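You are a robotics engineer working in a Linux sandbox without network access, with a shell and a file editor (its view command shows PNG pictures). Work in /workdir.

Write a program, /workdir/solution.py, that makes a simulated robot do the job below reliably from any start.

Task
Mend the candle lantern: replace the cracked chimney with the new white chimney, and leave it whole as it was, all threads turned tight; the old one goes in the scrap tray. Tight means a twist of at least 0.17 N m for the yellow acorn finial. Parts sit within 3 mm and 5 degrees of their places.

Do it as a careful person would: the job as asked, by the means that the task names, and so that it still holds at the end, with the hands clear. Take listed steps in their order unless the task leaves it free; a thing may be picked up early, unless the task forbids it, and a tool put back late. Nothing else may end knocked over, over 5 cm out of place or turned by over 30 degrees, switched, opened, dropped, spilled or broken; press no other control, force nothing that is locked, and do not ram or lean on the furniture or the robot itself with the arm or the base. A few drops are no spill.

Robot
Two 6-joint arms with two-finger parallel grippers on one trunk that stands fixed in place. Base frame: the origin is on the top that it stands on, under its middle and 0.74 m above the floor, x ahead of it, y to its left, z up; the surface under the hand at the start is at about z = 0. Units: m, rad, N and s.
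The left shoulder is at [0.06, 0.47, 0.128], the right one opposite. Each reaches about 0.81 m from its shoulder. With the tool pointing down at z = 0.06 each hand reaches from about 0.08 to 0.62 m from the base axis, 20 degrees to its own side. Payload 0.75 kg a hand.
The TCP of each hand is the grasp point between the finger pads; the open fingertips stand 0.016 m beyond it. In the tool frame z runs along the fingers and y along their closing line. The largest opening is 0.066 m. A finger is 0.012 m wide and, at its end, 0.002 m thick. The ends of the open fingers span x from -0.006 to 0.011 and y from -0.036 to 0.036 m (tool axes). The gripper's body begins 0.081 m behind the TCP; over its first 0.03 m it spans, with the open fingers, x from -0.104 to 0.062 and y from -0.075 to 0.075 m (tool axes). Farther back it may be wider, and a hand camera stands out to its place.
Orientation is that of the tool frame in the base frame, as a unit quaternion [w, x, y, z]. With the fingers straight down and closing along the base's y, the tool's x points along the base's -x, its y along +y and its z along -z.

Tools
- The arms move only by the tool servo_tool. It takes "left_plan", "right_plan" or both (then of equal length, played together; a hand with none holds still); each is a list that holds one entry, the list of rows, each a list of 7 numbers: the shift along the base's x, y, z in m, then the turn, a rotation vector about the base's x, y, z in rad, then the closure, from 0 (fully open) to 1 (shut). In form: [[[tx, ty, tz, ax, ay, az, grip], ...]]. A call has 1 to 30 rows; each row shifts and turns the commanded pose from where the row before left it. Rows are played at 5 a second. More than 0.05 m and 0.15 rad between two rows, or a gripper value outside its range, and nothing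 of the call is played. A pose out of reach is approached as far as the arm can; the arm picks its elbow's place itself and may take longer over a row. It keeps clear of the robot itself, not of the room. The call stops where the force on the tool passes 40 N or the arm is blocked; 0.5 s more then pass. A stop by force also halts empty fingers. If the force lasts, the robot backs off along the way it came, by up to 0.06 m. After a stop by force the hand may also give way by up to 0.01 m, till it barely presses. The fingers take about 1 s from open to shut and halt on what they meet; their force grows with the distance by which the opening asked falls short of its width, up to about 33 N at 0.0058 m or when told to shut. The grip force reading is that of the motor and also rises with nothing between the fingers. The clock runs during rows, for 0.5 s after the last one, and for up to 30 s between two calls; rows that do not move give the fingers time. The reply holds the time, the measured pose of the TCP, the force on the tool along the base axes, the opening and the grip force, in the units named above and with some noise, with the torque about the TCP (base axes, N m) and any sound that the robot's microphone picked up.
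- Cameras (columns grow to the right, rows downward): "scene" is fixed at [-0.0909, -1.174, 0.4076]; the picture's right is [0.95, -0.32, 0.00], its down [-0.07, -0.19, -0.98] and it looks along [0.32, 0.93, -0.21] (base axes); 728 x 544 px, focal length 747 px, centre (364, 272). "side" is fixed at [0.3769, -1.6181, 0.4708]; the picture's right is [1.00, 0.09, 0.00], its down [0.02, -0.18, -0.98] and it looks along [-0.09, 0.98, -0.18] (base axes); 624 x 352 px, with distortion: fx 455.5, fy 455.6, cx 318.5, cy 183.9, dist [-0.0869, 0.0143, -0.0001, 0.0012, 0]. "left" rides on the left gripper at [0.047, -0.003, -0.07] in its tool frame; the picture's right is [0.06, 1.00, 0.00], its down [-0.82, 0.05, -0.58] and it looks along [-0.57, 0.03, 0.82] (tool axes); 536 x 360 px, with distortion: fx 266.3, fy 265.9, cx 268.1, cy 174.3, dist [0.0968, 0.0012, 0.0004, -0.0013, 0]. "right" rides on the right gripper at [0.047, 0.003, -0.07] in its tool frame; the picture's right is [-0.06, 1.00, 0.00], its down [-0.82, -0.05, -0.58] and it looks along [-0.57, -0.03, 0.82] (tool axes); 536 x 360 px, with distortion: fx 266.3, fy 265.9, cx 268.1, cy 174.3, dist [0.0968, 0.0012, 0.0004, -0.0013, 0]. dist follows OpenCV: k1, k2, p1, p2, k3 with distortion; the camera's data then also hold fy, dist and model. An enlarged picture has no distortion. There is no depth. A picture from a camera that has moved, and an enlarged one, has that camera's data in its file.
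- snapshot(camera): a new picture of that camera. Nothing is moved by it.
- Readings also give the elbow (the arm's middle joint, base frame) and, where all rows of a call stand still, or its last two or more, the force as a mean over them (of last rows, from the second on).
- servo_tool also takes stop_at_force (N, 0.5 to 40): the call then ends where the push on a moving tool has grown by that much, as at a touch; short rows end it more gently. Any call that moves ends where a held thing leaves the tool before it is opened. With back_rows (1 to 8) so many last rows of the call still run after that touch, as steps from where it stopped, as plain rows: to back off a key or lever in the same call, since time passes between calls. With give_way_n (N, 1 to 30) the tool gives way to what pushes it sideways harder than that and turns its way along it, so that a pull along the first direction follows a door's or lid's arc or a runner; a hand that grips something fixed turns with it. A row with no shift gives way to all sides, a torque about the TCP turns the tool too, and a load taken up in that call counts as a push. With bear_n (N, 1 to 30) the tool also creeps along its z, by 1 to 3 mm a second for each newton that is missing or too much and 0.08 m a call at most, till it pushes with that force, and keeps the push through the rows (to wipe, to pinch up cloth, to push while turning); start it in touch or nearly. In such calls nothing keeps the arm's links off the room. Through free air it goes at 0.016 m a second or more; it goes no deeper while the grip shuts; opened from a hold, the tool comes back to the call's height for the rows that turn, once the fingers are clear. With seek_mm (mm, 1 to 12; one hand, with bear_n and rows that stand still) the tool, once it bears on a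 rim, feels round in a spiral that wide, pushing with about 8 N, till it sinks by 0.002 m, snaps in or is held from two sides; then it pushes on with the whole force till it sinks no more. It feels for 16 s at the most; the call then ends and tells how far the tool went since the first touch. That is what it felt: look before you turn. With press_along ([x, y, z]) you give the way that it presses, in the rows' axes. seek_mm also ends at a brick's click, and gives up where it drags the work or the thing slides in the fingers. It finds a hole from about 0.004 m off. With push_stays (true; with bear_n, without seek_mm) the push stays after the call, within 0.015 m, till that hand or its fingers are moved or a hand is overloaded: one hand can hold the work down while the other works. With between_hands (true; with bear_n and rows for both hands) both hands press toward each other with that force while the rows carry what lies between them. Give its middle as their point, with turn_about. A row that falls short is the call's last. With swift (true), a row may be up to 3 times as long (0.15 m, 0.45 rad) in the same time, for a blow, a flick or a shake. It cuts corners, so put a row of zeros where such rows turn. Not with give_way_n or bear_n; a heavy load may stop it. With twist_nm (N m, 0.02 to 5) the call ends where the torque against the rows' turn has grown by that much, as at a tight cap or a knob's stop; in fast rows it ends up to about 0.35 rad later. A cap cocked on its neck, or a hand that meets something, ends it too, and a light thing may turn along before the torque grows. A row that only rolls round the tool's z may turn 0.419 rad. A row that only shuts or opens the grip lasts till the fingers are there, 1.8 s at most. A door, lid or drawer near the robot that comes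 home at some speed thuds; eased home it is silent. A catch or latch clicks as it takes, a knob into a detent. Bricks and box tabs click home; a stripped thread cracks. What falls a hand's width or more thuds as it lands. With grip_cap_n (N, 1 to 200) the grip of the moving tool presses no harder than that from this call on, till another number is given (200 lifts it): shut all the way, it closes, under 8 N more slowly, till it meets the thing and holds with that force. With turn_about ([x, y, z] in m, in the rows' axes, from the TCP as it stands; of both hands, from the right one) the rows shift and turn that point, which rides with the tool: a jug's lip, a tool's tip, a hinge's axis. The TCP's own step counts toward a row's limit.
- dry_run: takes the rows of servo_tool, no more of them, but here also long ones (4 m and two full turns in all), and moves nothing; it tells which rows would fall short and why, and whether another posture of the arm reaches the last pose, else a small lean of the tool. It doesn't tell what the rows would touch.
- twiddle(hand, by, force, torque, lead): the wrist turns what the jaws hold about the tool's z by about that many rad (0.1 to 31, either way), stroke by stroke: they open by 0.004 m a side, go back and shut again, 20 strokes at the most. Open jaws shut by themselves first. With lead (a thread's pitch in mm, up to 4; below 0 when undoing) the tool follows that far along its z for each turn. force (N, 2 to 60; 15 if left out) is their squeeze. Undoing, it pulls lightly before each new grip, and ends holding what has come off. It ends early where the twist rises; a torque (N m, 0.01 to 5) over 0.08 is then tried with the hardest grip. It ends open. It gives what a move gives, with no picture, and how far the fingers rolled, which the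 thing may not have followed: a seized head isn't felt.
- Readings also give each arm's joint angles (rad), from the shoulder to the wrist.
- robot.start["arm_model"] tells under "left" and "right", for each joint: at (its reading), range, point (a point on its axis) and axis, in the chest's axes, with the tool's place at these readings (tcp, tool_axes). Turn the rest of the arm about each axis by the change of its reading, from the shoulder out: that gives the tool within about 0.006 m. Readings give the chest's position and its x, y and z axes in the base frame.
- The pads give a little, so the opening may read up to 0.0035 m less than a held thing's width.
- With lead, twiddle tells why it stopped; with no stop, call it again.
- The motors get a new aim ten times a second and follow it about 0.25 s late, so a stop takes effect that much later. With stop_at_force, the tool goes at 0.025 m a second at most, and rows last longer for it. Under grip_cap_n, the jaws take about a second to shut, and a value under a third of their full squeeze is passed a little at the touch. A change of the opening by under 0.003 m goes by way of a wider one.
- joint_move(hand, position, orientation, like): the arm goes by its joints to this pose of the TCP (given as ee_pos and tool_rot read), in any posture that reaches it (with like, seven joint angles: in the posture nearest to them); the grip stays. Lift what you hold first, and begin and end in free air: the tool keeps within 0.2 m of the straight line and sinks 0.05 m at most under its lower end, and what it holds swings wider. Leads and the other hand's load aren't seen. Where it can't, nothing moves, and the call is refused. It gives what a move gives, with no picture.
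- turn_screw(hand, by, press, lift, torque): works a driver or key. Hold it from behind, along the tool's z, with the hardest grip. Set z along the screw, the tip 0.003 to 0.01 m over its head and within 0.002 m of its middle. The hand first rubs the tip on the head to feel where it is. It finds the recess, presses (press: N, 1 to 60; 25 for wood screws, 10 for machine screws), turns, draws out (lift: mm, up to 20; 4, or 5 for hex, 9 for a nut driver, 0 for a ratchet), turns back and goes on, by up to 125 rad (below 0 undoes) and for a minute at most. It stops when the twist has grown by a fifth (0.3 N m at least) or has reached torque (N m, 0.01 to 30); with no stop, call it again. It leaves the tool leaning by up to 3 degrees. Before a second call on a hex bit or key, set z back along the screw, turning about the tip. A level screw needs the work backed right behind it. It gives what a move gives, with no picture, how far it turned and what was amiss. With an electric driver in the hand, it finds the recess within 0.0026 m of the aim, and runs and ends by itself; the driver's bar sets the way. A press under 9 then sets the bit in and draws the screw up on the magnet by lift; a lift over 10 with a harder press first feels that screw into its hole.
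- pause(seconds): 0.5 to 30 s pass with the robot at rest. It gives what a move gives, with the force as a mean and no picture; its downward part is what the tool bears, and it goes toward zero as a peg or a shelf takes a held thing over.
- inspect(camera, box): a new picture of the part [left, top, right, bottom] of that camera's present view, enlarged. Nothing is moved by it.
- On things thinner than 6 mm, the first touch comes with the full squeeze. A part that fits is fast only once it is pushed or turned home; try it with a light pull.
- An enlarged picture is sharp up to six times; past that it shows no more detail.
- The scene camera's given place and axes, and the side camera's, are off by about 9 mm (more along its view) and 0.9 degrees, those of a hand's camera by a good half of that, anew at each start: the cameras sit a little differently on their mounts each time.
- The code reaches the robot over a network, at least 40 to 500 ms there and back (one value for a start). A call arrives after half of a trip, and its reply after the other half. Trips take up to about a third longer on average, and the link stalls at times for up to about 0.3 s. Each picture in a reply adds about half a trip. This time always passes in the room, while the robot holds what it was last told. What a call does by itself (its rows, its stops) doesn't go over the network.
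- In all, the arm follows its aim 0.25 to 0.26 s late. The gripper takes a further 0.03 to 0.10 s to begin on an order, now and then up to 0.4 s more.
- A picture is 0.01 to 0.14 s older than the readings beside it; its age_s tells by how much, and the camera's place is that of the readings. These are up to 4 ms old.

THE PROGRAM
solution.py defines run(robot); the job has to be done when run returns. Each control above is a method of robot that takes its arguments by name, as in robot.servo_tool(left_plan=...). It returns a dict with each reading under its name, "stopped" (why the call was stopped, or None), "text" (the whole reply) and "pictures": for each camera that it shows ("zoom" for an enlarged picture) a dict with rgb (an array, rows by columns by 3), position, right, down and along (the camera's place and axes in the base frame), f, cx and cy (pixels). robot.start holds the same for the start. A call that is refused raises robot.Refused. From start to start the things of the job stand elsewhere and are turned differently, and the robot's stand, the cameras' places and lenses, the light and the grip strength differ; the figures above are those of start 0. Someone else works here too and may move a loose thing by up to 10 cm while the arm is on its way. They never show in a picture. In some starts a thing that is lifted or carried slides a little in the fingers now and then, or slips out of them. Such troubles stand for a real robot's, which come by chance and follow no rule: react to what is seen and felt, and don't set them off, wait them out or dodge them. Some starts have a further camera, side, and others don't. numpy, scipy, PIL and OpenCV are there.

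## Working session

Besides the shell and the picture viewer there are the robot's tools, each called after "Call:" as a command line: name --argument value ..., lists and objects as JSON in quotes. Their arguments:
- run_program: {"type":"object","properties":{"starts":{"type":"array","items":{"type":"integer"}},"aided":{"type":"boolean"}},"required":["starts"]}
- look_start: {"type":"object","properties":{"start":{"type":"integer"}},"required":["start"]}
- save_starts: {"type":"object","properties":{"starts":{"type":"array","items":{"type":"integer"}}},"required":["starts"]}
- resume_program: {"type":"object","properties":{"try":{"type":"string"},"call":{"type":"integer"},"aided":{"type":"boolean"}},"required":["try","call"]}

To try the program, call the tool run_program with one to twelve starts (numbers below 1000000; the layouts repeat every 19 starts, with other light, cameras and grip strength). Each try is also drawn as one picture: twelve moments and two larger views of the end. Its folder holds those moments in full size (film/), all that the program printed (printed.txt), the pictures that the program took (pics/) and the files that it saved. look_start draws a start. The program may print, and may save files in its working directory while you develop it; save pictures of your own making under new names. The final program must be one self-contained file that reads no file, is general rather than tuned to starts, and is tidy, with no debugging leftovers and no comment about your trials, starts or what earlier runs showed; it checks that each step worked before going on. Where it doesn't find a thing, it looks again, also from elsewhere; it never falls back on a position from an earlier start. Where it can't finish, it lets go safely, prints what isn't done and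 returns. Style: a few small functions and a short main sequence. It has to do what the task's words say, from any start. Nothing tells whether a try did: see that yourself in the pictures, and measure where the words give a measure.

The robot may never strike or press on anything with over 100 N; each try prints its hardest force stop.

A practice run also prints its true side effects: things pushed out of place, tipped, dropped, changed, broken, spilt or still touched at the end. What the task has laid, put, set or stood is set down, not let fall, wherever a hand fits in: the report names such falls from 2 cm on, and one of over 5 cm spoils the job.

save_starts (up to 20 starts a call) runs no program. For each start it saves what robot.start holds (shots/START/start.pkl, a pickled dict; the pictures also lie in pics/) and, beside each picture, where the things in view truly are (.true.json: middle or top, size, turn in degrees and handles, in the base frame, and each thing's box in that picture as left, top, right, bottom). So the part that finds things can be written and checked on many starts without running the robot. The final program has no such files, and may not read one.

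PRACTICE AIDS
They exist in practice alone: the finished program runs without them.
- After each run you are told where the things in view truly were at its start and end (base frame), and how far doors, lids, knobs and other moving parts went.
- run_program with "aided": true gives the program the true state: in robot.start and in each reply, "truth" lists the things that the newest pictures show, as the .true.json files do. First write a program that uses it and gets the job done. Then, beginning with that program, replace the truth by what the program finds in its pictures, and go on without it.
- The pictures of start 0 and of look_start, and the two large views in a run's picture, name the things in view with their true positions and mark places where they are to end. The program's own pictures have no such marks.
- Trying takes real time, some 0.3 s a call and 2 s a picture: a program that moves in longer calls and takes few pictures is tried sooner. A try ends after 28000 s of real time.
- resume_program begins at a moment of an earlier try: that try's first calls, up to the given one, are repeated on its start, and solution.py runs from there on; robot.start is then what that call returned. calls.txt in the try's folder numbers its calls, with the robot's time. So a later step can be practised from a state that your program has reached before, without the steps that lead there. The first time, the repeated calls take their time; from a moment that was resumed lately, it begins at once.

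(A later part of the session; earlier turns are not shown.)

```bash
cd /workdir; cat > tl.py <<'E'
import pickle,json,glob,numpy as np
def truth(n):
    T={}
    for f in glob.glob(f'shots/{n}/pics/*.true.json'):
        for t in json.load(open(f))['things']:
            k=(t['name'],tuple(t.get('centre',t.get('top'))))
            T[k]=t
    return T
if __name__=='__main__':
  for n in range(19):
    s=pickle.load(open(f'shots/{n}/start.pkl','rb'))
    print('---',n,list(s['pictures']),s['left_ee_pos'],s['right_ee_pos'],s['chest position'],s['arm_model']['left']['point'][1])
    for k,t in sorted(truth(n).items()):
        if 'centre' in t: print('  ',t['name'],t['centre'],t['size'],t['yaw'],t.get('foot_top_z'))
E
python3 tl.py
```

```text
--- 0 ['scene', 'right', 'left', 'side'] [0.2736, 0.0924, 0.3084] [0.2664, -0.1114, 0.3079] [-0.0001, 0.0, 0.1279] [0.06, 0.47, 0.0]
   black candle lantern [0.345, 0.047, 0.084] [0.164, 0.164, 0.168] -99.0 [0.0, 0.169]
   black sheep head [0.21, 0.242, 0.041] [0.048, 0.054, 0.062] -90.0 [0.01, 0.072]
   cracked chimney [0.345, 0.047, 0.086] [0.056, 0.056, 0.124] -99.0 [0.024, 0.148]
   leaflet [0.583, -0.06, 0.133] [0.42, 0.193, 0.265] -90.0 [0.0, 0.265]
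   red drilled plinth [0.285, 0.4, 0.02] [0.18, 0.11, 0.04] -90.0 [0.0, 0.04]
   round lantern roof [0.345, 0.047, 0.189] [0.156, 0.156, 0.079] -99.0 [0.15, 0.229]
   scrap tray [0.275, -0.29, 0.015] [0.12, 0.16, 0.03] -90.0 [0.0, 0.03]
   white chimney [0.312, -0.142, 0.062] [0.056, 0.056, 0.124] -135.0 [0.0, 0.124]
   wooden crow [0.3, 0.224, 0.041] [0.08, 0.018, 0.062] -90.0 [0.01, 0.073]
   yellow acorn finial [0.306, -0.001, 0.175] [0.025, 0.025, 0.031] -99.0 [0.16, 0.191]
   yellow acorn finial [0.323, 0.105, 0.175] [0.025, 0.025, 0.031] -99.0 [0.16, 0.191]
   yellow acorn finial [0.406, 0.037, 0.175] [0.025, 0.025, 0.031] -99.0 [0.16, 0.191]
--- 1 ['scene', 'right', 'left', 'side'] [0.2607, 0.1247, 0.3085] [0.2791, -0.0758, 0.308] [0.0003, -0.0001, 0.128] [0.06, 0.47, 0.0]
   black candle lantern [0.337, 0.063, 0.084] [0.164, 0.164, 0.168] -99.0 [0.0, 0.169]
   black sheep head [0.21, 0.242, 0.041] [0.048, 0.054, 0.062] -90.0 [0.01, 0.072]
   cracked chimney [0.337, 0.063, 0.086] [0.056, 0.056, 0.124] -99.0 [0.024, 0.148]
   leaflet [0.555, -0.051, 0.133] [0.42, 0.193, 0.265] -87.0 [0.0, 0.265]
   red drilled plinth [0.285, 0.4, 0.02] [0.18, 0.11, 0.04] -90.0 [0.0, 0.04]
   round lantern roof [0.337, 0.063, 0.189] [0.156, 0.156, 0.079] -99.0 [0.15, 0.229]
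   scrap tray [0.275, -0.29, 0.015] [0.12, 0.16, 0.03] -90.0 [0.0, 0.03]
   white chimney [0.144, 0.006, 0.062] [0.056, 0.056, 0.124] 163.0 [0.0, 0.124]
   wooden crow [0.3, 0.224, 0.041] [0.08, 0.018, 0.062] -90.0 [0.01, 0.073]
   yellow acorn finial [0.297, 0.015, 0.175] [0.025, 0.025, 0.031] -99.0 [0.16, 0.191]
   yellow acorn finial [0.315, 0.121, 0.175] [0.025, 0.025, 0.031] -99.0 [0.16, 0.191]
   yellow acorn finial [0.398, 0.053, 0.175] [0.025, 0.025, 0.031] -99.0 [0.16, 0.191]
--- 2 ['scene', 'right', 'left', 'side'] [0.2766, 0.0823, 0.3078] [0.2768, -0.2202, 0.3366] [0.0, -0.0001, 0.1282] [0.06, 0.47, 0.0]
   black candle lantern [0.234, -0.001, 0.084] [0.164, 0.164, 0.168] -72.0 [0.0, 0.169]
   black sheep head [0.26, 0.192, 0.041] [0.048, 0.054, 0.062] -90.0 [0.01, 0.072]
   cracked chimney [0.234, -0.001, 0.086] [0.056, 0.056, 0.124] -72.0 [0.024, 0.148]
   leaflet [0.601, -0.105, 0.133] [0.42, 0.193, 0.265] -94.0 [0.0, 0.265]
   red drilled plinth [0.335, 0.35, 0.02] [0.18, 0.11, 0.04] -90.0 [0.0, 0.04]
   round lantern roof [0.234, -0.001, 0.189] [0.156, 0.156, 0.079] -72.0 [0.15, 0.229]
   scrap tray [0.325, -0.34, 0.015] [0.12, 0.16, 0.03] -90.0 [0.0, 0.03]
   white chimney [0.386, 0.05, 0.062] [0.056, 0.056, 0.124] 11.0 [0.0, 0.124]
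   wooden crow [0.35, 0.174, 0.041] [0.08, 0.018, 0.062] -90.0 [0.01, 0.073]
   yellow acorn finial [0.188, 0.041, 0.175] [0.025, 0.025, 0.031] -72.0 [0.16, 0.191]
   yellow acorn finial [0.221, -0.061, 0.175] [0.025, 0.025, 0.031] -72.0 [0.16, 0.191]
   yellow acorn finial [0.293, 0.019, 0.175] [0.025, 0.025, 0.031] -72.0 [0.16, 0.191]
--- 3 ['scene', 'right', 'left', 'side'] [0.3969, 0.4709, 0.3026] [0.3034, -0.1806, 0.3088] [-0.0001, -0.0, 0.128] [0.06, 0.47, 0.0]
   black candle lantern [0.224, 0.008, 0.084] [0.164, 0.164, 0.168] -80.0 [0.0, 0.169]
   black dowel leg [0.249, 0.564, 0.048] [0.01, 0.01, 0.08] -90.0 [0.008, 0.088]
   black dowel leg [0.249, 0.616, 0.048] [0.01, 0.01, 0.08] -90.0 [0.008, 0.088]
   black dowel leg [0.301, 0.564, 0.048] [0.01, 0.01, 0.08] -90.0 [0.008, 0.088]
   black dowel leg [0.301, 0.616, 0.048] [0.01, 0.01, 0.08] -90.0 [0.008, 0.088]
   cracked chimney [0.224, 0.008, 0.086] [0.056, 0.056, 0.124] -80.0 [0.024, 0.148]
   finished sample sheep [0.565, 0.42, 0.097] [0.18, 0.11, 0.194] -102.0 [0.0, 0.194]
   red drilled plinth [0.335, 0.4, 0.02] [0.18, 0.11, 0.04] -90.0 [0.0, 0.04]
   round lantern roof [0.224, 0.008, 0.189] [0.156, 0.156, 0.079] -80.0 [0.15, 0.229]
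   scrap tray [0.325, -0.29, 0.015] [0.12, 0.16, 0.03] -90.0 [0.0, 0.03]
   white chimney [0.38, 0.114, 0.062] [0.056, 0.056, 0.124] 176.0 [0.0, 0.124]
   woolly sheep body [0.405, 0.595, 0.03] [0.135, 0.057, 0.06] -90.0 [0.0, 0.06]
   yellow acorn finial [0.184, 0.056, 0.175] [0.025, 0.025, 0.031] -80.0 [0.16, 0.191]
   yellow acorn finial [0.203, -0.05, 0.175] [0.025, 0.025, 0.031] -80.0 [0.16, 0.191]
   yellow acorn finial [0.285, 0.02, 0.175] [0.025, 0.025, 0.031] -80.0 [0.16, 0.191]
--- 4 ['scene', 'right', 'left', 'side'] [0.397, 0.4696, 0.3035] [0.3101, -0.2804, 0.3092] [0.0, -0.0001, 0.1281] [0.06, 0.47, 0.0]
   black candle lantern [0.167, -0.039, 0.084] [0.164, 0.164, 0.168] -75.0 [0.0, 0.169]
   black dowel leg [0.249, 0.514, 0.048] [0.01, 0.01, 0.08] -90.0 [0.008, 0.088]
   black dowel leg [0.249, 0.566, 0.048] [0.01, 0.01, 0.08] -90.0 [0.008, 0.088]
   black dowel leg [0.301, 0.514, 0.048] [0.01, 0.01, 0.08] -90.0 [0.008, 0.088]
   black dowel leg [0.301, 0.566, 0.048] [0.01, 0.01, 0.08] -90.0 [0.008, 0.088]
   cracked chimney [0.167, -0.039, 0.086] [0.056, 0.056, 0.124] -75.0 [0.024, 0.148]
   finished sample sheep [0.565, 0.37, 0.097] [0.18, 0.11, 0.194] -102.0 [0.0, 0.194]
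   red drilled plinth [0.335, 0.35, 0.02] [0.18, 0.11, 0.04] -90.0 [0.0, 0.04]
   round lantern roof [0.167, -0.039, 0.189] [0.156, 0.156, 0.079] -75.0 [0.15, 0.229]
   scrap tray [0.397, -0.143, 0.015] [0.12, 0.16, 0.03] 7.0 [0.0, 0.03]
   white chimney [0.182, -0.23, 0.062] [0.056, 0.056, 0.124] 163.0 [0.0, 0.124]
   woolly sheep body [0.405, 0.545, 0.03] [0.135, 0.057, 0.06] -90.0 [0.0, 0.06]
   yellow acorn finial [0.123, 0.005, 0.175] [0.025, 0.025, 0.031] -75.0 [0.16, 0.191]
   yellow acorn finial [0.151, -0.099, 0.175] [0.025, 0.025, 0.031] -75.0 [0.16, 0.191]
   yellow acorn finial [0.227, -0.023, 0.175] [0.025, 0.025, 0.031] -75.0 [0.16, 0.191]
--- 5 ['scene', 'right', 'left', 'side'] [0.2864, 0.2083, 0.3091] [0.2802, -0.0704, 0.308] [0.0, 0.0, 0.1278] [0.06, 0.47, 0.0]
   black candle lantern [0.189, 0.057, 0.084] [0.164, 0.164, 0.168] -96.0 [0.0, 0.169]
   black sheep head [0.21, 0.242, 0.041] [0.048, 0.054, 0.062] -90.0 [0.01, 0.072]
   cracked chimney [0.189, 0.057, 0.086] [0.056, 0.056, 0.124] -96.0 [0.024, 0.148]
   finished sample sheep [0.515, 0.42, 0.097] [0.18, 0.11, 0.194] -102.0 [0.0, 0.194]
   leaflet [0.563, -0.01, 0.133] [0.42, 0.193, 0.265] -86.0 [0.0, 0.265]
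   red drilled plinth [0.285, 0.4, 0.02] [0.18, 0.11, 0.04] -90.0 [0.0, 0.04]
   round lantern roof [0.189, 0.057, 0.189] [0.156, 0.156, 0.079] -96.0 [0.15, 0.229]
   scrap tray [0.279, -0.189, 0.015] [0.12, 0.16, 0.03] -19.0 [0.0, 0.03]
   white chimney [0.365, 0.063, 0.062] [0.056, 0.056, 0.124] -2.0 [0.0, 0.124]
   wooden crow [0.3, 0.224, 0.041] [0.08, 0.018, 0.062] -90.0 [0.01, 0.073]
   yellow acorn finial [0.152, 0.007, 0.175] [0.025, 0.025, 0.031] -96.0 [0.16, 0.191]
   yellow acorn finial [0.163, 0.114, 0.175] [0.025, 0.025, 0.031] -96.0 [0.16, 0.191]
   yellow acorn finial [0.25, 0.051, 0.175] [0.025, 0.025, 0.031] -96.0 [0.16, 0.191]
--- 6 ['scene', 'right', 'left', 'side'] [0.3971, 0.4706, 0.3018] [0.2543, -0.1364, 0.3086] [-0.0, 0.0002, 0.128] [0.06, 0.47, 0.0]
   black candle lantern [0.182, -0.002, 0.084] [0.164, 0.164, 0.168] -114.0 [0.0, 0.169]
   black dowel leg [0.199, 0.564, 0.048] [0.01, 0.01, 0.08] -90.0 [0.008, 0.088]
   black dowel leg [0.251, 0.564, 0.048] [0.01, 0.01, 0.08] -90.0 [0.008, 0.088]
   black dowel leg [0.251, 0.616, 0.048] [0.01, 0.01, 0.08] -90.0 [0.008, 0.088]
   cracked chimney [0.182, -0.002, 0.086] [0.056, 0.056, 0.124] -114.0 [0.024, 0.148]
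   finished sample sheep [0.515, 0.42, 0.097] [0.18, 0.11, 0.194] -102.0 [0.0, 0.194]
   leaflet [0.532, -0.072, 0.133] [0.42, 0.193, 0.265] -89.0 [0.0, 0.265]
   red drilled plinth [0.285, 0.4, 0.02] [0.18, 0.11, 0.04] -90.0 [0.0, 0.04]
   round lantern roof [0.182, -0.002, 0.189] [0.156, 0.156, 0.079] -114.0 [0.15, 0.229]
   scrap tray [0.26, -0.249, 0.015] [0.12, 0.16, 0.03] -144.0 [0.0, 0.03]
   white chimney [0.362, 0.114, 0.062] [0.056, 0.056, 0.124] -107.0 [0.0, 0.124]
   woolly sheep body [0.355, 0.595, 0.03] [0.135, 0.057, 0.06] -90.0 [0.0, 0.06]
   yellow acorn finial [0.132, -0.038, 0.175] [0.025, 0.025, 0.031] -114.0 [0.16, 0.191]
   yellow acorn finial [0.175, 0.06, 0.175] [0.025, 0.025, 0.031] -114.0 [0.16, 0.191]
   yellow acorn finial [0.238, -0.027, 0.175] [0.025, 0.025, 0.031] -114.0 [0.16, 0.191]
--- 7 ['scene', 'right', 'left', 'side'] [0.3968, 0.4698, 0.3034] [0.3548, -0.4197, 0.3096] [-0.0, -0.0001, 0.1279] [0.06, 0.47, 0.0]
   black candle lantern [0.383, -0.127, 0.084] [0.164, 0.164, 0.168] -108.0 [0.0, 0.169]
   black dowel leg [0.249, 0.464, 0.048] [0.01, 0.01, 0.08] -90.0 [0.008, 0.088]
   black dowel leg [0.249, 0.516, 0.048] [0.01, 0.01, 0.08] -90.0 [0.008, 0.088]
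   black dowel leg [0.301, 0.464, 0.048] [0.01, 0.01, 0.08] -90.0 [0.008, 0.088]
   black dowel leg [0.301, 0.516, 0.048] [0.01, 0.01, 0.08] -90.0 [0.008, 0.088]
   cracked chimney [0.383, -0.127, 0.086] [0.056, 0.056, 0.124] -108.0 [0.024, 0.148]
   finished sample sheep [0.565, 0.32, 0.097] [0.18, 0.11, 0.194] -102.0 [0.0, 0.194]
   red drilled plinth [0.335, 0.3, 0.02] [0.18, 0.11, 0.04] -90.0 [0.0, 0.04]
   round lantern roof [0.383, -0.127, 0.189] [0.156, 0.156, 0.079] -108.0 [0.15, 0.229]
   scrap tray [0.325, -0.39, 0.015] [0.12, 0.16, 0.03] -90.0 [0.0, 0.03]
   white chimney [0.217, -0.233, 0.062] [0.056, 0.056, 0.124] -7.0 [0.0, 0.124]
   woolly sheep body [0.405, 0.495, 0.03] [0.135, 0.057, 0.06] -90.0 [0.0, 0.06]
   yellow acorn finial [0.336, -0.169, 0.175] [0.025, 0.025, 0.031] -108.0 [0.16, 0.191]
   yellow acorn finial [0.37, -0.067, 0.175] [0.025, 0.025, 0.031] -108.0 [0.16, 0.191]
   yellow acorn finial [0.442, -0.147, 0.175] [0.025, 0.025, 0.031] -108.0 [0.16, 0.191]
--- 8 ['scene', 'right', 'left', 'side'] [0.2604, 0.1257, 0.3083] [0.2753, -0.0872, 0.3077] [-0.0, 0.0, 0.128] [0.06, 0.47, 0.0]
   black candle lantern [0.287, 0.051, 0.084] [0.164, 0.164, 0.168] -91.0 [0.0, 0.169]
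   black sheep head [0.21, 0.242, 0.041] [0.048, 0.054, 0.062] -90.0 [0.01, 0.072]
   cracked chimney [0.287, 0.051, 0.086] [0.056, 0.056, 0.124] -91.0 [0.024, 0.148]
   leaflet [0.546, -0.166, 0.133] [0.42, 0.193, 0.265] -99.0 [0.0, 0.265]
   red drilled plinth [0.285, 0.4, 0.02] [0.18, 0.11, 0.04] -90.0 [0.0, 0.04]
   round lantern roof [0.287, 0.051, 0.189] [0.156, 0.156, 0.079] -91.0 [0.15, 0.229]
   scrap tray [0.275, -0.29, 0.015] [0.12, 0.16, 0.03] -90.0 [0.0, 0.03]
   white chimney [0.244, -0.145, 0.062] [0.056, 0.056, 0.124] 176.0 [0.0, 0.124]
   wooden crow [0.3, 0.224, 0.041] [0.08, 0.018, 0.062] -90.0 [0.01, 0.073]
   yellow acorn finial [0.255, -0.002, 0.175] [0.025, 0.025, 0.031] -91.0 [0.16, 0.191]
   yellow acorn finial [0.256, 0.105, 0.175] [0.025, 0.025, 0.031] -91.0 [0.16, 0.191]
   yellow acorn finial [0.349, 0.05, 0.175] [0.025, 0.025, 0.031] -91.0 [0.16, 0.191]
--- 9 ['scene', 'right', 'left', 'side'] [0.2736, 0.0926, 0.308] [0.3067, -0.1743, 0.3087] [-0.0, 0.0002, 0.1279] [0.06, 0.47, 0.0]
   black candle lantern [0.266, 0.038, 0.084] [0.164, 0.164, 0.168] -13.0 [0.0, 0.169]
   black sheep head [0.21, 0.242, 0.041] [0.048, 0.054, 0.062] -90.0 [0.01, 0.072]
   cracked chimney [0.266, 0.038, 0.086] [0.056, 0.056, 0.124] -13.0 [0.024, 0.148]
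   leaflet [0.564, -0.136, 0.133] [0.42, 0.193, 0.265] -86.0 [0.0, 0.265]
   red drilled plinth [0.285, 0.4, 0.02] [0.18, 0.11, 0.04] -90.0 [0.0, 0.04]
   round lantern roof [0.266, 0.038, 0.189] [0.156, 0.156, 0.079] -13.0 [0.15, 0.229]
   scrap tray [0.275, -0.29, 0.015] [0.12, 0.16, 0.03] -90.0 [0.0, 0.03]
   white chimney [0.337, -0.137, 0.062] [0.056, 0.056, 0.124] 66.0 [0.0, 0.124]
   wooden crow [0.3, 0.224, 0.041] [0.08, 0.018, 0.062] -90.0 [0.01, 0.073]
   yellow acorn finial [0.206, 0.02, 0.175] [0.025, 0.025, 0.031] -13.0 [0.16, 0.191]
   yellow acorn finial [0.28, 0.099, 0.175] [0.025, 0.025, 0.031] -13.0 [0.16, 0.191]
   yellow acorn finial [0.311, -0.004, 0.175] [0.025, 0.025, 0.031] -13.0 [0.16, 0.191]
--- 10 ['scene', 'right', 'left', 'side'] [0.2745, 0.0878, 0.3079] [0.2622, -0.1198, 0.3084] [-0.0001, -0.0, 0.128] [0.06, 0.47, 0.0]
   black candle lantern [0.321, 0.034, 0.084] [0.164, 0.164, 0.168] -64.0 [0.0, 0.169]
   black sheep head [0.21, 0.242, 0.041] [0.048, 0.054, 0.062] -90.0 [0.01, 0.072]
   cracked chimney [0.321, 0.034, 0.086] [0.056, 0.056, 0.124] -64.0 [0.024, 0.148]
   leaflet [0.557, -0.114, 0.133] [0.42, 0.193, 0.265] -89.0 [0.0, 0.265]
   red drilled plinth [0.285, 0.4, 0.02] [0.18, 0.11, 0.04] -90.0 [0.0, 0.04]
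   round lantern roof [0.321, 0.034, 0.189] [0.156, 0.156, 0.079] -64.0 [0.15, 0.229]
   scrap tray [0.275, -0.29, 0.015] [0.12, 0.16, 0.03] -90.0 [0.0, 0.03]
   white chimney [0.142, -0.161, 0.062] [0.056, 0.056, 0.124] 156.0 [0.0, 0.124]
   wooden crow [0.3, 0.224, 0.041] [0.08, 0.018, 0.062] -90.0 [0.01, 0.073]
   yellow acorn finial [0.27, 0.069, 0.175] [0.025, 0.025, 0.031] -64.0 [0.16, 0.191]
   yellow acorn finial [0.317, -0.028, 0.175] [0.025, 0.025, 0.031] -64.0 [0.16, 0.191]
   yellow acorn finial [0.377, 0.061, 0.175] [0.025, 0.025, 0.031] -64.0 [0.16, 0.191]
--- 11 ['scene', 'right', 'left', 'side'] [0.2799, 0.0693, 0.308] [0.2947, -0.1954, 0.3093] [0.0002, 0.0, 0.128] [0.06, 0.47, 0.0]
   black candle lantern [0.192, 0.008, 0.084] [0.164, 0.164, 0.168] -99.0 [0.0, 0.169]
   black sheep head [0.26, 0.192, 0.041] [0.048, 0.054, 0.062] -90.0 [0.01, 0.072]
   cracked chimney [0.192, 0.008, 0.086] [0.056, 0.056, 0.124] -99.0 [0.024, 0.148]
   leaflet [0.614, -0.21, 0.133] [0.42, 0.193, 0.265] -86.0 [0.0, 0.265]
   red drilled plinth [0.335, 0.35, 0.02] [0.18, 0.11, 0.04] -90.0 [0.0, 0.04]
   round lantern roof [0.192, 0.008, 0.189] [0.156, 0.156, 0.079] -99.0 [0.15, 0.229]
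   scrap tray [0.265, -0.217, 0.015] [0.12, 0.16, 0.03] 172.0 [0.0, 0.03]
   white chimney [0.402, -0.21, 0.062] [0.056, 0.056, 0.124] -94.0 [0.0, 0.124]
   wooden crow [0.35, 0.174, 0.041] [0.08, 0.018, 0.062] -90.0 [0.01, 0.073]
   yellow acorn finial [0.153, -0.041, 0.175] [0.025, 0.025, 0.031] -99.0 [0.16, 0.191]
   yellow acorn finial [0.169, 0.065, 0.175] [0.025, 0.025, 0.031] -99.0 [0.16, 0.191]
   yellow acorn finial [0.253, -0.002, 0.175] [0.025, 0.025, 0.031] -99.0 [0.16, 0.191]
--- 12 ['scene', 'right', 'left', 'side'] [0.3971, 0.4697, 0.3047] [0.322, -0.4649, 0.3098] [-0.0001, 0.0001, 0.1283] [0.06, 0.47, 0.0]
   black candle lantern [0.179, -0.088, 0.084] [0.164, 0.164, 0.168] -143.0 [0.0, 0.169]
   black dowel leg [0.249, 0.514, 0.048] [0.01, 0.01, 0.08] -90.0 [0.008, 0.088]
   black dowel leg [0.249, 0.566, 0.048] [0.01, 0.01, 0.08] -90.0 [0.008, 0.088]
   black dowel leg [0.301, 0.514, 0.048] [0.01, 0.01, 0.08] -90.0 [0.008, 0.088]
   black dowel leg [0.301, 0.566, 0.048] [0.01, 0.01, 0.08] -90.0 [0.008, 0.088]
   cracked chimney [0.179, -0.088, 0.086] [0.056, 0.056, 0.124] -143.0 [0.024, 0.148]
   finished sample sheep [0.565, 0.37, 0.097] [0.18, 0.11, 0.194] -102.0 [0.0, 0.194]
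   red drilled plinth [0.335, 0.35, 0.02] [0.18, 0.11, 0.04] -90.0 [0.0, 0.04]
   round lantern roof [0.179, -0.088, 0.189] [0.156, 0.156, 0.079] -143.0 [0.15, 0.229]
   scrap tray [0.325, -0.34, 0.015] [0.12, 0.16, 0.03] -90.0 [0.0, 0.03]
   white chimney [0.428, -0.126, 0.062] [0.056, 0.056, 0.124] -58.0 [0.0, 0.124]
   woolly sheep body [0.405, 0.545, 0.03] [0.135, 0.057, 0.06] -90.0 [0.0, 0.06]
   yellow acorn finial [0.117, -0.096, 0.175] [0.025, 0.025, 0.031] -143.0 [0.16, 0.191]
   yellow acorn finial [0.203, -0.031, 0.175] [0.025, 0.025, 0.031] -143.0 [0.16, 0.191]
   yellow acorn finial [0.216, -0.138, 0.175] [0.025, 0.025, 0.031] -143.0 [0.16, 0.191]
--- 13 ['scene', 'right', 'left', 'side'] [0.397, 0.4708, 0.3031] [0.3114, -0.166, 0.3086] [-0.0, 0.0, 0.1279] [0.06, 0.47, 0.0]
   black candle lantern [0.222, 0.013, 0.084] [0.164, 0.164, 0.168] -68.0 [0.0, 0.169]
   black dowel leg [0.199, 0.564, 0.048] [0.01, 0.01, 0.08] -90.0 [0.008, 0.088]
   black dowel leg [0.251, 0.564, 0.048] [0.01, 0.01, 0.08] -90.0 [0.008, 0.088]
   cracked chimney [0.222, 0.013, 0.086] [0.056, 0.056, 0.124] -68.0 [0.024, 0.148]
   finished sample sheep [0.515, 0.42, 0.097] [0.18, 0.11, 0.194] -102.0 [0.0, 0.194]
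   leaflet [0.571, -0.063, 0.133] [0.42, 0.193, 0.265] -91.0 [0.0, 0.265]
   red drilled plinth [0.285, 0.4, 0.02] [0.18, 0.11, 0.04] -90.0 [0.0, 0.04]
   round lantern roof [0.222, 0.013, 0.189] [0.156, 0.156, 0.079] -68.0 [0.15, 0.229]
   scrap tray [0.275, -0.29, 0.015] [0.12, 0.16, 0.03] -90.0 [0.0, 0.03]
   white chimney [0.398, -0.121, 0.062] [0.056, 0.056, 0.124] 90.0 [0.0, 0.124]
   wooden crow [0.3, 0.224, 0.041] [0.08, 0.018, 0.062] -90.0 [0.01, 0.073]
   woolly sheep body [0.355, 0.595, 0.03] [0.135, 0.057, 0.06] -90.0 [0.0, 0.06]
   yellow acorn finial [0.173, 0.051, 0.175] [0.025, 0.025, 0.031] -68.0 [0.16, 0.191]
   yellow acorn finial [0.214, -0.048, 0.175] [0.025, 0.025, 0.031] -68.0 [0.16, 0.191]
   yellow acorn finial [0.279, 0.037, 0.175] [0.025, 0.025, 0.031] -68.0 [0.16, 0.191]
--- 14 ['scene', 'right', 'left', 'side'] [0.3965, 0.471, 0.3031] [0.3251, -0.3313, 0.3097] [0.0002, 0.0, 0.128] [0.06, 0.47, 0.0]
   black candle lantern [0.259, -0.071, 0.084] [0.164, 0.164, 0.168] -107.0 [0.0, 0.169]
   black dowel leg [0.249, 0.464, 0.048] [0.01, 0.01, 0.08] -90.0 [0.008, 0.088]
   black dowel leg [0.249, 0.516, 0.048] [0.01, 0.01, 0.08] -90.0 [0.008, 0.088]
   black dowel leg [0.301, 0.464, 0.048] [0.01, 0.01, 0.08] -90.0 [0.008, 0.088]
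   black dowel leg [0.301, 0.516, 0.048] [0.01, 0.01, 0.08] -90.0 [0.008, 0.088]
   cracked chimney [0.259, -0.071, 0.086] [0.056, 0.056, 0.124] -107.0 [0.024, 0.148]
   finished sample sheep [0.565, 0.32, 0.097] [0.18, 0.11, 0.194] -102.0 [0.0, 0.194]
   red drilled plinth [0.335, 0.3, 0.02] [0.18, 0.11, 0.04] -90.0 [0.0, 0.04]
   round lantern roof [0.259, -0.071, 0.189] [0.156, 0.156, 0.079] -107.0 [0.15, 0.229]
   scrap tray [0.294, -0.337, 0.015] [0.12, 0.16, 0.03] 105.0 [0.0, 0.03]
   white chimney [0.436, -0.043, 0.062] [0.056, 0.056, 0.124] 113.0 [0.0, 0.124]
   woolly sheep body [0.405, 0.495, 0.03] [0.135, 0.057, 0.06] -90.0 [0.0, 0.06]
   yellow acorn finial [0.214, -0.114, 0.175] [0.025, 0.025, 0.031] -107.0 [0.16, 0.191]
   yellow acorn finial [0.245, -0.011, 0.175] [0.025, 0.025, 0.031] -107.0 [0.16, 0.191]
   yellow acorn finial [0.319, -0.089, 0.175] [0.025, 0.025, 0.031] -107.0 [0.16, 0.191]
--- 15 ['scene', 'right', 'left', 'side'] [0.3971, 0.4703, 0.3034] [0.2909, -0.2006, 0.3087] [-0.0001, 0.0, 0.1281] [0.06, 0.47, 0.0]
   black candle lantern [0.155, 0.0, 0.084] [0.164, 0.164, 0.168] -88.0 [0.0, 0.169]
   black dowel leg [0.199, 0.564, 0.048] [0.01, 0.01, 0.08] -90.0 [0.008, 0.088]
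   black dowel leg [0.251, 0.564, 0.048] [0.01, 0.01, 0.08] -90.0 [0.008, 0.088]
   black dowel leg [0.251, 0.616, 0.048] [0.01, 0.01, 0.08] -90.0 [0.008, 0.088]
   cracked chimney [0.155, 0.0, 0.086] [0.056, 0.056, 0.124] -88.0 [0.024, 0.148]
   finished sample sheep [0.515, 0.42, 0.097] [0.18, 0.11, 0.194] -102.0 [0.0, 0.194]
   leaflet [0.512, -0.055, 0.133] [0.42, 0.193, 0.265] -103.0 [0.0, 0.265]
   red drilled plinth [0.285, 0.4, 0.02] [0.18, 0.11, 0.04] -90.0 [0.0, 0.04]
   round lantern roof [0.155, 0.0, 0.189] [0.156, 0.156, 0.079] -88.0 [0.15, 0.229]
   scrap tray [0.275, -0.29, 0.015] [0.12, 0.16, 0.03] -90.0 [0.0, 0.03]
   white chimney [0.143, -0.165, 0.062] [0.056, 0.056, 0.124] -74.0 [0.0, 0.124]
   woolly sheep body [0.355, 0.595, 0.03] [0.135, 0.057, 0.06] -90.0 [0.0, 0.06]
   yellow acorn finial [0.123, 0.052, 0.175] [0.025, 0.025, 0.031] -88.0 [0.16, 0.191]
   yellow acorn finial [0.126, -0.055, 0.175] [0.025, 0.025, 0.031] -88.0 [0.16, 0.191]
   yellow acorn finial [0.217, 0.002, 0.175] [0.025, 0.025, 0.031] -88.0 [0.16, 0.191]
--- 16 ['scene', 'right', 'left', 'side'] [0.3972, 0.4708, 0.3024] [0.2931, -0.1981, 0.3087] [0.0, 0.0001, 0.1278] [0.06, 0.47, 0.0]
   black candle lantern [0.389, -0.061, 0.084] [0.164, 0.164, 0.168] -92.0 [0.0, 0.169]
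   black dowel leg [0.249, 0.514, 0.048] [0.01, 0.01, 0.08] -90.0 [0.008, 0.088]
   black dowel leg [0.249, 0.566, 0.048] [0.01, 0.01, 0.08] -90.0 [0.008, 0.088]
   black dowel leg [0.301, 0.514, 0.048] [0.01, 0.01, 0.08] -90.0 [0.008, 0.088]
   black dowel leg [0.301, 0.566, 0.048] [0.01, 0.01, 0.08] -90.0 [0.008, 0.088]
   cracked chimney [0.389, -0.061, 0.086] [0.056, 0.056, 0.124] -92.0 [0.024, 0.148]
   finished sample sheep [0.565, 0.37, 0.097] [0.18, 0.11, 0.194] -102.0 [0.0, 0.194]
   red drilled plinth [0.335, 0.35, 0.02] [0.18, 0.11, 0.04] -90.0 [0.0, 0.04]
   round lantern roof [0.389, -0.061, 0.189] [0.156, 0.156, 0.079] -92.0 [0.15, 0.229]
   scrap tray [0.325, -0.34, 0.015] [0.12, 0.16, 0.03] -90.0 [0.0, 0.03]
   white chimney [0.246, -0.089, 0.062] [0.056, 0.056, 0.124] 14.0 [0.0, 0.124]
   woolly sheep body [0.405, 0.545, 0.03] [0.135, 0.057, 0.06] -90.0 [0.0, 0.06]
   yellow acorn finial [0.356, -0.114, 0.175] [0.025, 0.025, 0.031] -92.0 [0.16, 0.191]
   yellow acorn finial [0.359, -0.006, 0.175] [0.025, 0.025, 0.031] -92.0 [0.16, 0.191]
   yellow acorn finial [0.451, -0.063, 0.175] [0.025, 0.025, 0.031] -92.0 [0.16, 0.191]
--- 17 ['scene', 'right', 'left', 'side'] [0.2815, 0.0646, 0.3079] [0.2756, -0.2218, 0.3088] [-0.0001, 0.0001, 0.128] [0.06, 0.47, 0.0]
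   black candle lantern [0.264, -0.023, 0.084] [0.164, 0.164, 0.168] -112.0 [0.0, 0.169]
   black sheep head [0.26, 0.192, 0.041] [0.048, 0.054, 0.062] -90.0 [0.01, 0.072]
   cracked chimney [0.264, -0.023, 0.086] [0.056, 0.056, 0.124] -112.0 [0.024, 0.148]
   leaflet [0.59, -0.251, 0.133] [0.42, 0.193, 0.265] -93.0 [0.0, 0.265]
   red drilled plinth [0.335, 0.35, 0.02] [0.18, 0.11, 0.04] -90.0 [0.0, 0.04]
   round lantern roof [0.264, -0.023, 0.189] [0.156, 0.156, 0.079] -112.0 [0.15, 0.229]
   scrap tray [0.325, -0.34, 0.015] [0.12, 0.16, 0.03] -90.0 [0.0, 0.03]
   white chimney [0.215, -0.211, 0.062] [0.056, 0.056, 0.124] -66.0 [0.0, 0.124]
   wooden crow [0.35, 0.174, 0.041] [0.08, 0.018, 0.062] -90.0 [0.01, 0.073]
   yellow acorn finial [0.215, -0.061, 0.175] [0.025, 0.025, 0.031] -112.0 [0.16, 0.191]
   yellow acorn finial [0.255, 0.038, 0.175] [0.025, 0.025, 0.031] -112.0 [0.16, 0.191]
   yellow acorn finial [0.322, -0.046, 0.175] [0.025, 0.025, 0.031] -112.0 [0.16, 0.191]
--- 18 ['scene', 'right', 'left', 'side'] [0.3003, 0.4706, 0.3254] [0.2847, -0.3069, 0.3525] [-0.0, -0.0001, 0.128] [0.06, 0.47, 0.0]
   black candle lantern [0.164, -0.048, 0.084] [0.164, 0.164, 0.168] -80.0 [0.0, 0.169]
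   black dowel leg [0.249, 0.564, 0.048] [0.01, 0.01, 0.08] -90.0 [0.008, 0.088]
   black dowel leg [0.249, 0.616, 0.048] [0.01, 0.01, 0.08] -90.0 [0.008, 0.088]
   black dowel leg [0.301, 0.564, 0.048] [0.01, 0.01, 0.08] -90.0 [0.008, 0.088]
   black dowel leg [0.301, 0.616, 0.048] [0.01, 0.01, 0.08] -90.0 [0.008, 0.088]
   black sheep head [0.26, 0.242, 0.041] [0.048, 0.054, 0.062] -90.0 [0.01, 0.072]
   cracked chimney [0.164, -0.048, 0.086] [0.056, 0.056, 0.124] -80.0 [0.024, 0.148]
   red drilled plinth [0.335, 0.4, 0.02] [0.18, 0.11, 0.04] -90.0 [0.0, 0.04]
   round lantern roof [0.164, -0.048, 0.189] [0.156, 0.156, 0.079] -80.0 [0.15, 0.229]
   scrap tray [0.325, -0.29, 0.015] [0.12, 0.16, 0.03] -90.0 [0.0, 0.03]
   white chimney [0.369, -0.093, 0.062] [0.056, 0.056, 0.124] 73.0 [0.0, 0.124]
   woolly sheep body [0.405, 0.595, 0.03] [0.135, 0.057, 0.06] -90.0 [0.0, 0.06]
   yellow acorn finial [0.124, 0.0, 0.175] [0.025, 0.025, 0.031] -80.0 [0.16, 0.191]
   yellow acorn finial [0.143, -0.106, 0.175] [0.025, 0.025, 0.031] -80.0 [0.16, 0.191]
   yellow acorn finial [0.225, -0.037, 0.175] [0.025, 0.025, 0.031] -80.0 [0.16, 0.191]
```

```bash
cd /workdir; mkdir -p v; cat > mont.py <<'E'
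import sys,cv2,numpy as np
def mont(files,out,cols=3,scale=1.0,labels=None):
    ims=[cv2.imread(f) if isinstance(f,str) else f for f in files]
    ims=[cv2.resize(i,None,fx=scale,fy=scale,interpolation=cv2.INTER_CUBIC if scale>1 else cv2.INTER_AREA) for i in ims]
    h=max(i.shape[0] for i in ims);w=max(i.shape[1] for i in ims)
    rows=(len(ims)+cols-1)//cols
    M=np.zeros((rows*h,cols*w,3),np.uint8)
    for k,i in enumerate(ims):
        r,c=divmod(k,cols);M[r*h:r*h+i.shape[0],c*w:c*w+i.shape[1]]=i
        l=labels[k] if labels else (files[k][-28:] if isinstance(files[k],str) else str(k))
        cv2.putText(M,l,(c*w+3,r*h+14),0,0.45,(0,255,0),1)
    cv2.imwrite(out,M)
if __name__=='__main__':
    mont(sys.argv[4:],sys.argv[1],int(sys.argv[2]),float(sys.argv[3]))
E
python3 mont.py v/a.png 3 0.8 shots/{1,2,3,4,5,6,7,8,9}/pics/000_scene.png
python3 mont.py v/b.png 3 0.8 shots/{10,11,12,13,14,15,16,17,18}/pics/000_scene.png
python3 mont.py v/c.png 3 1 shots/{0,1,2,3,4,5,6,7,8,9,10,11}/pics/000_right.png
```

```text
(no output)
```

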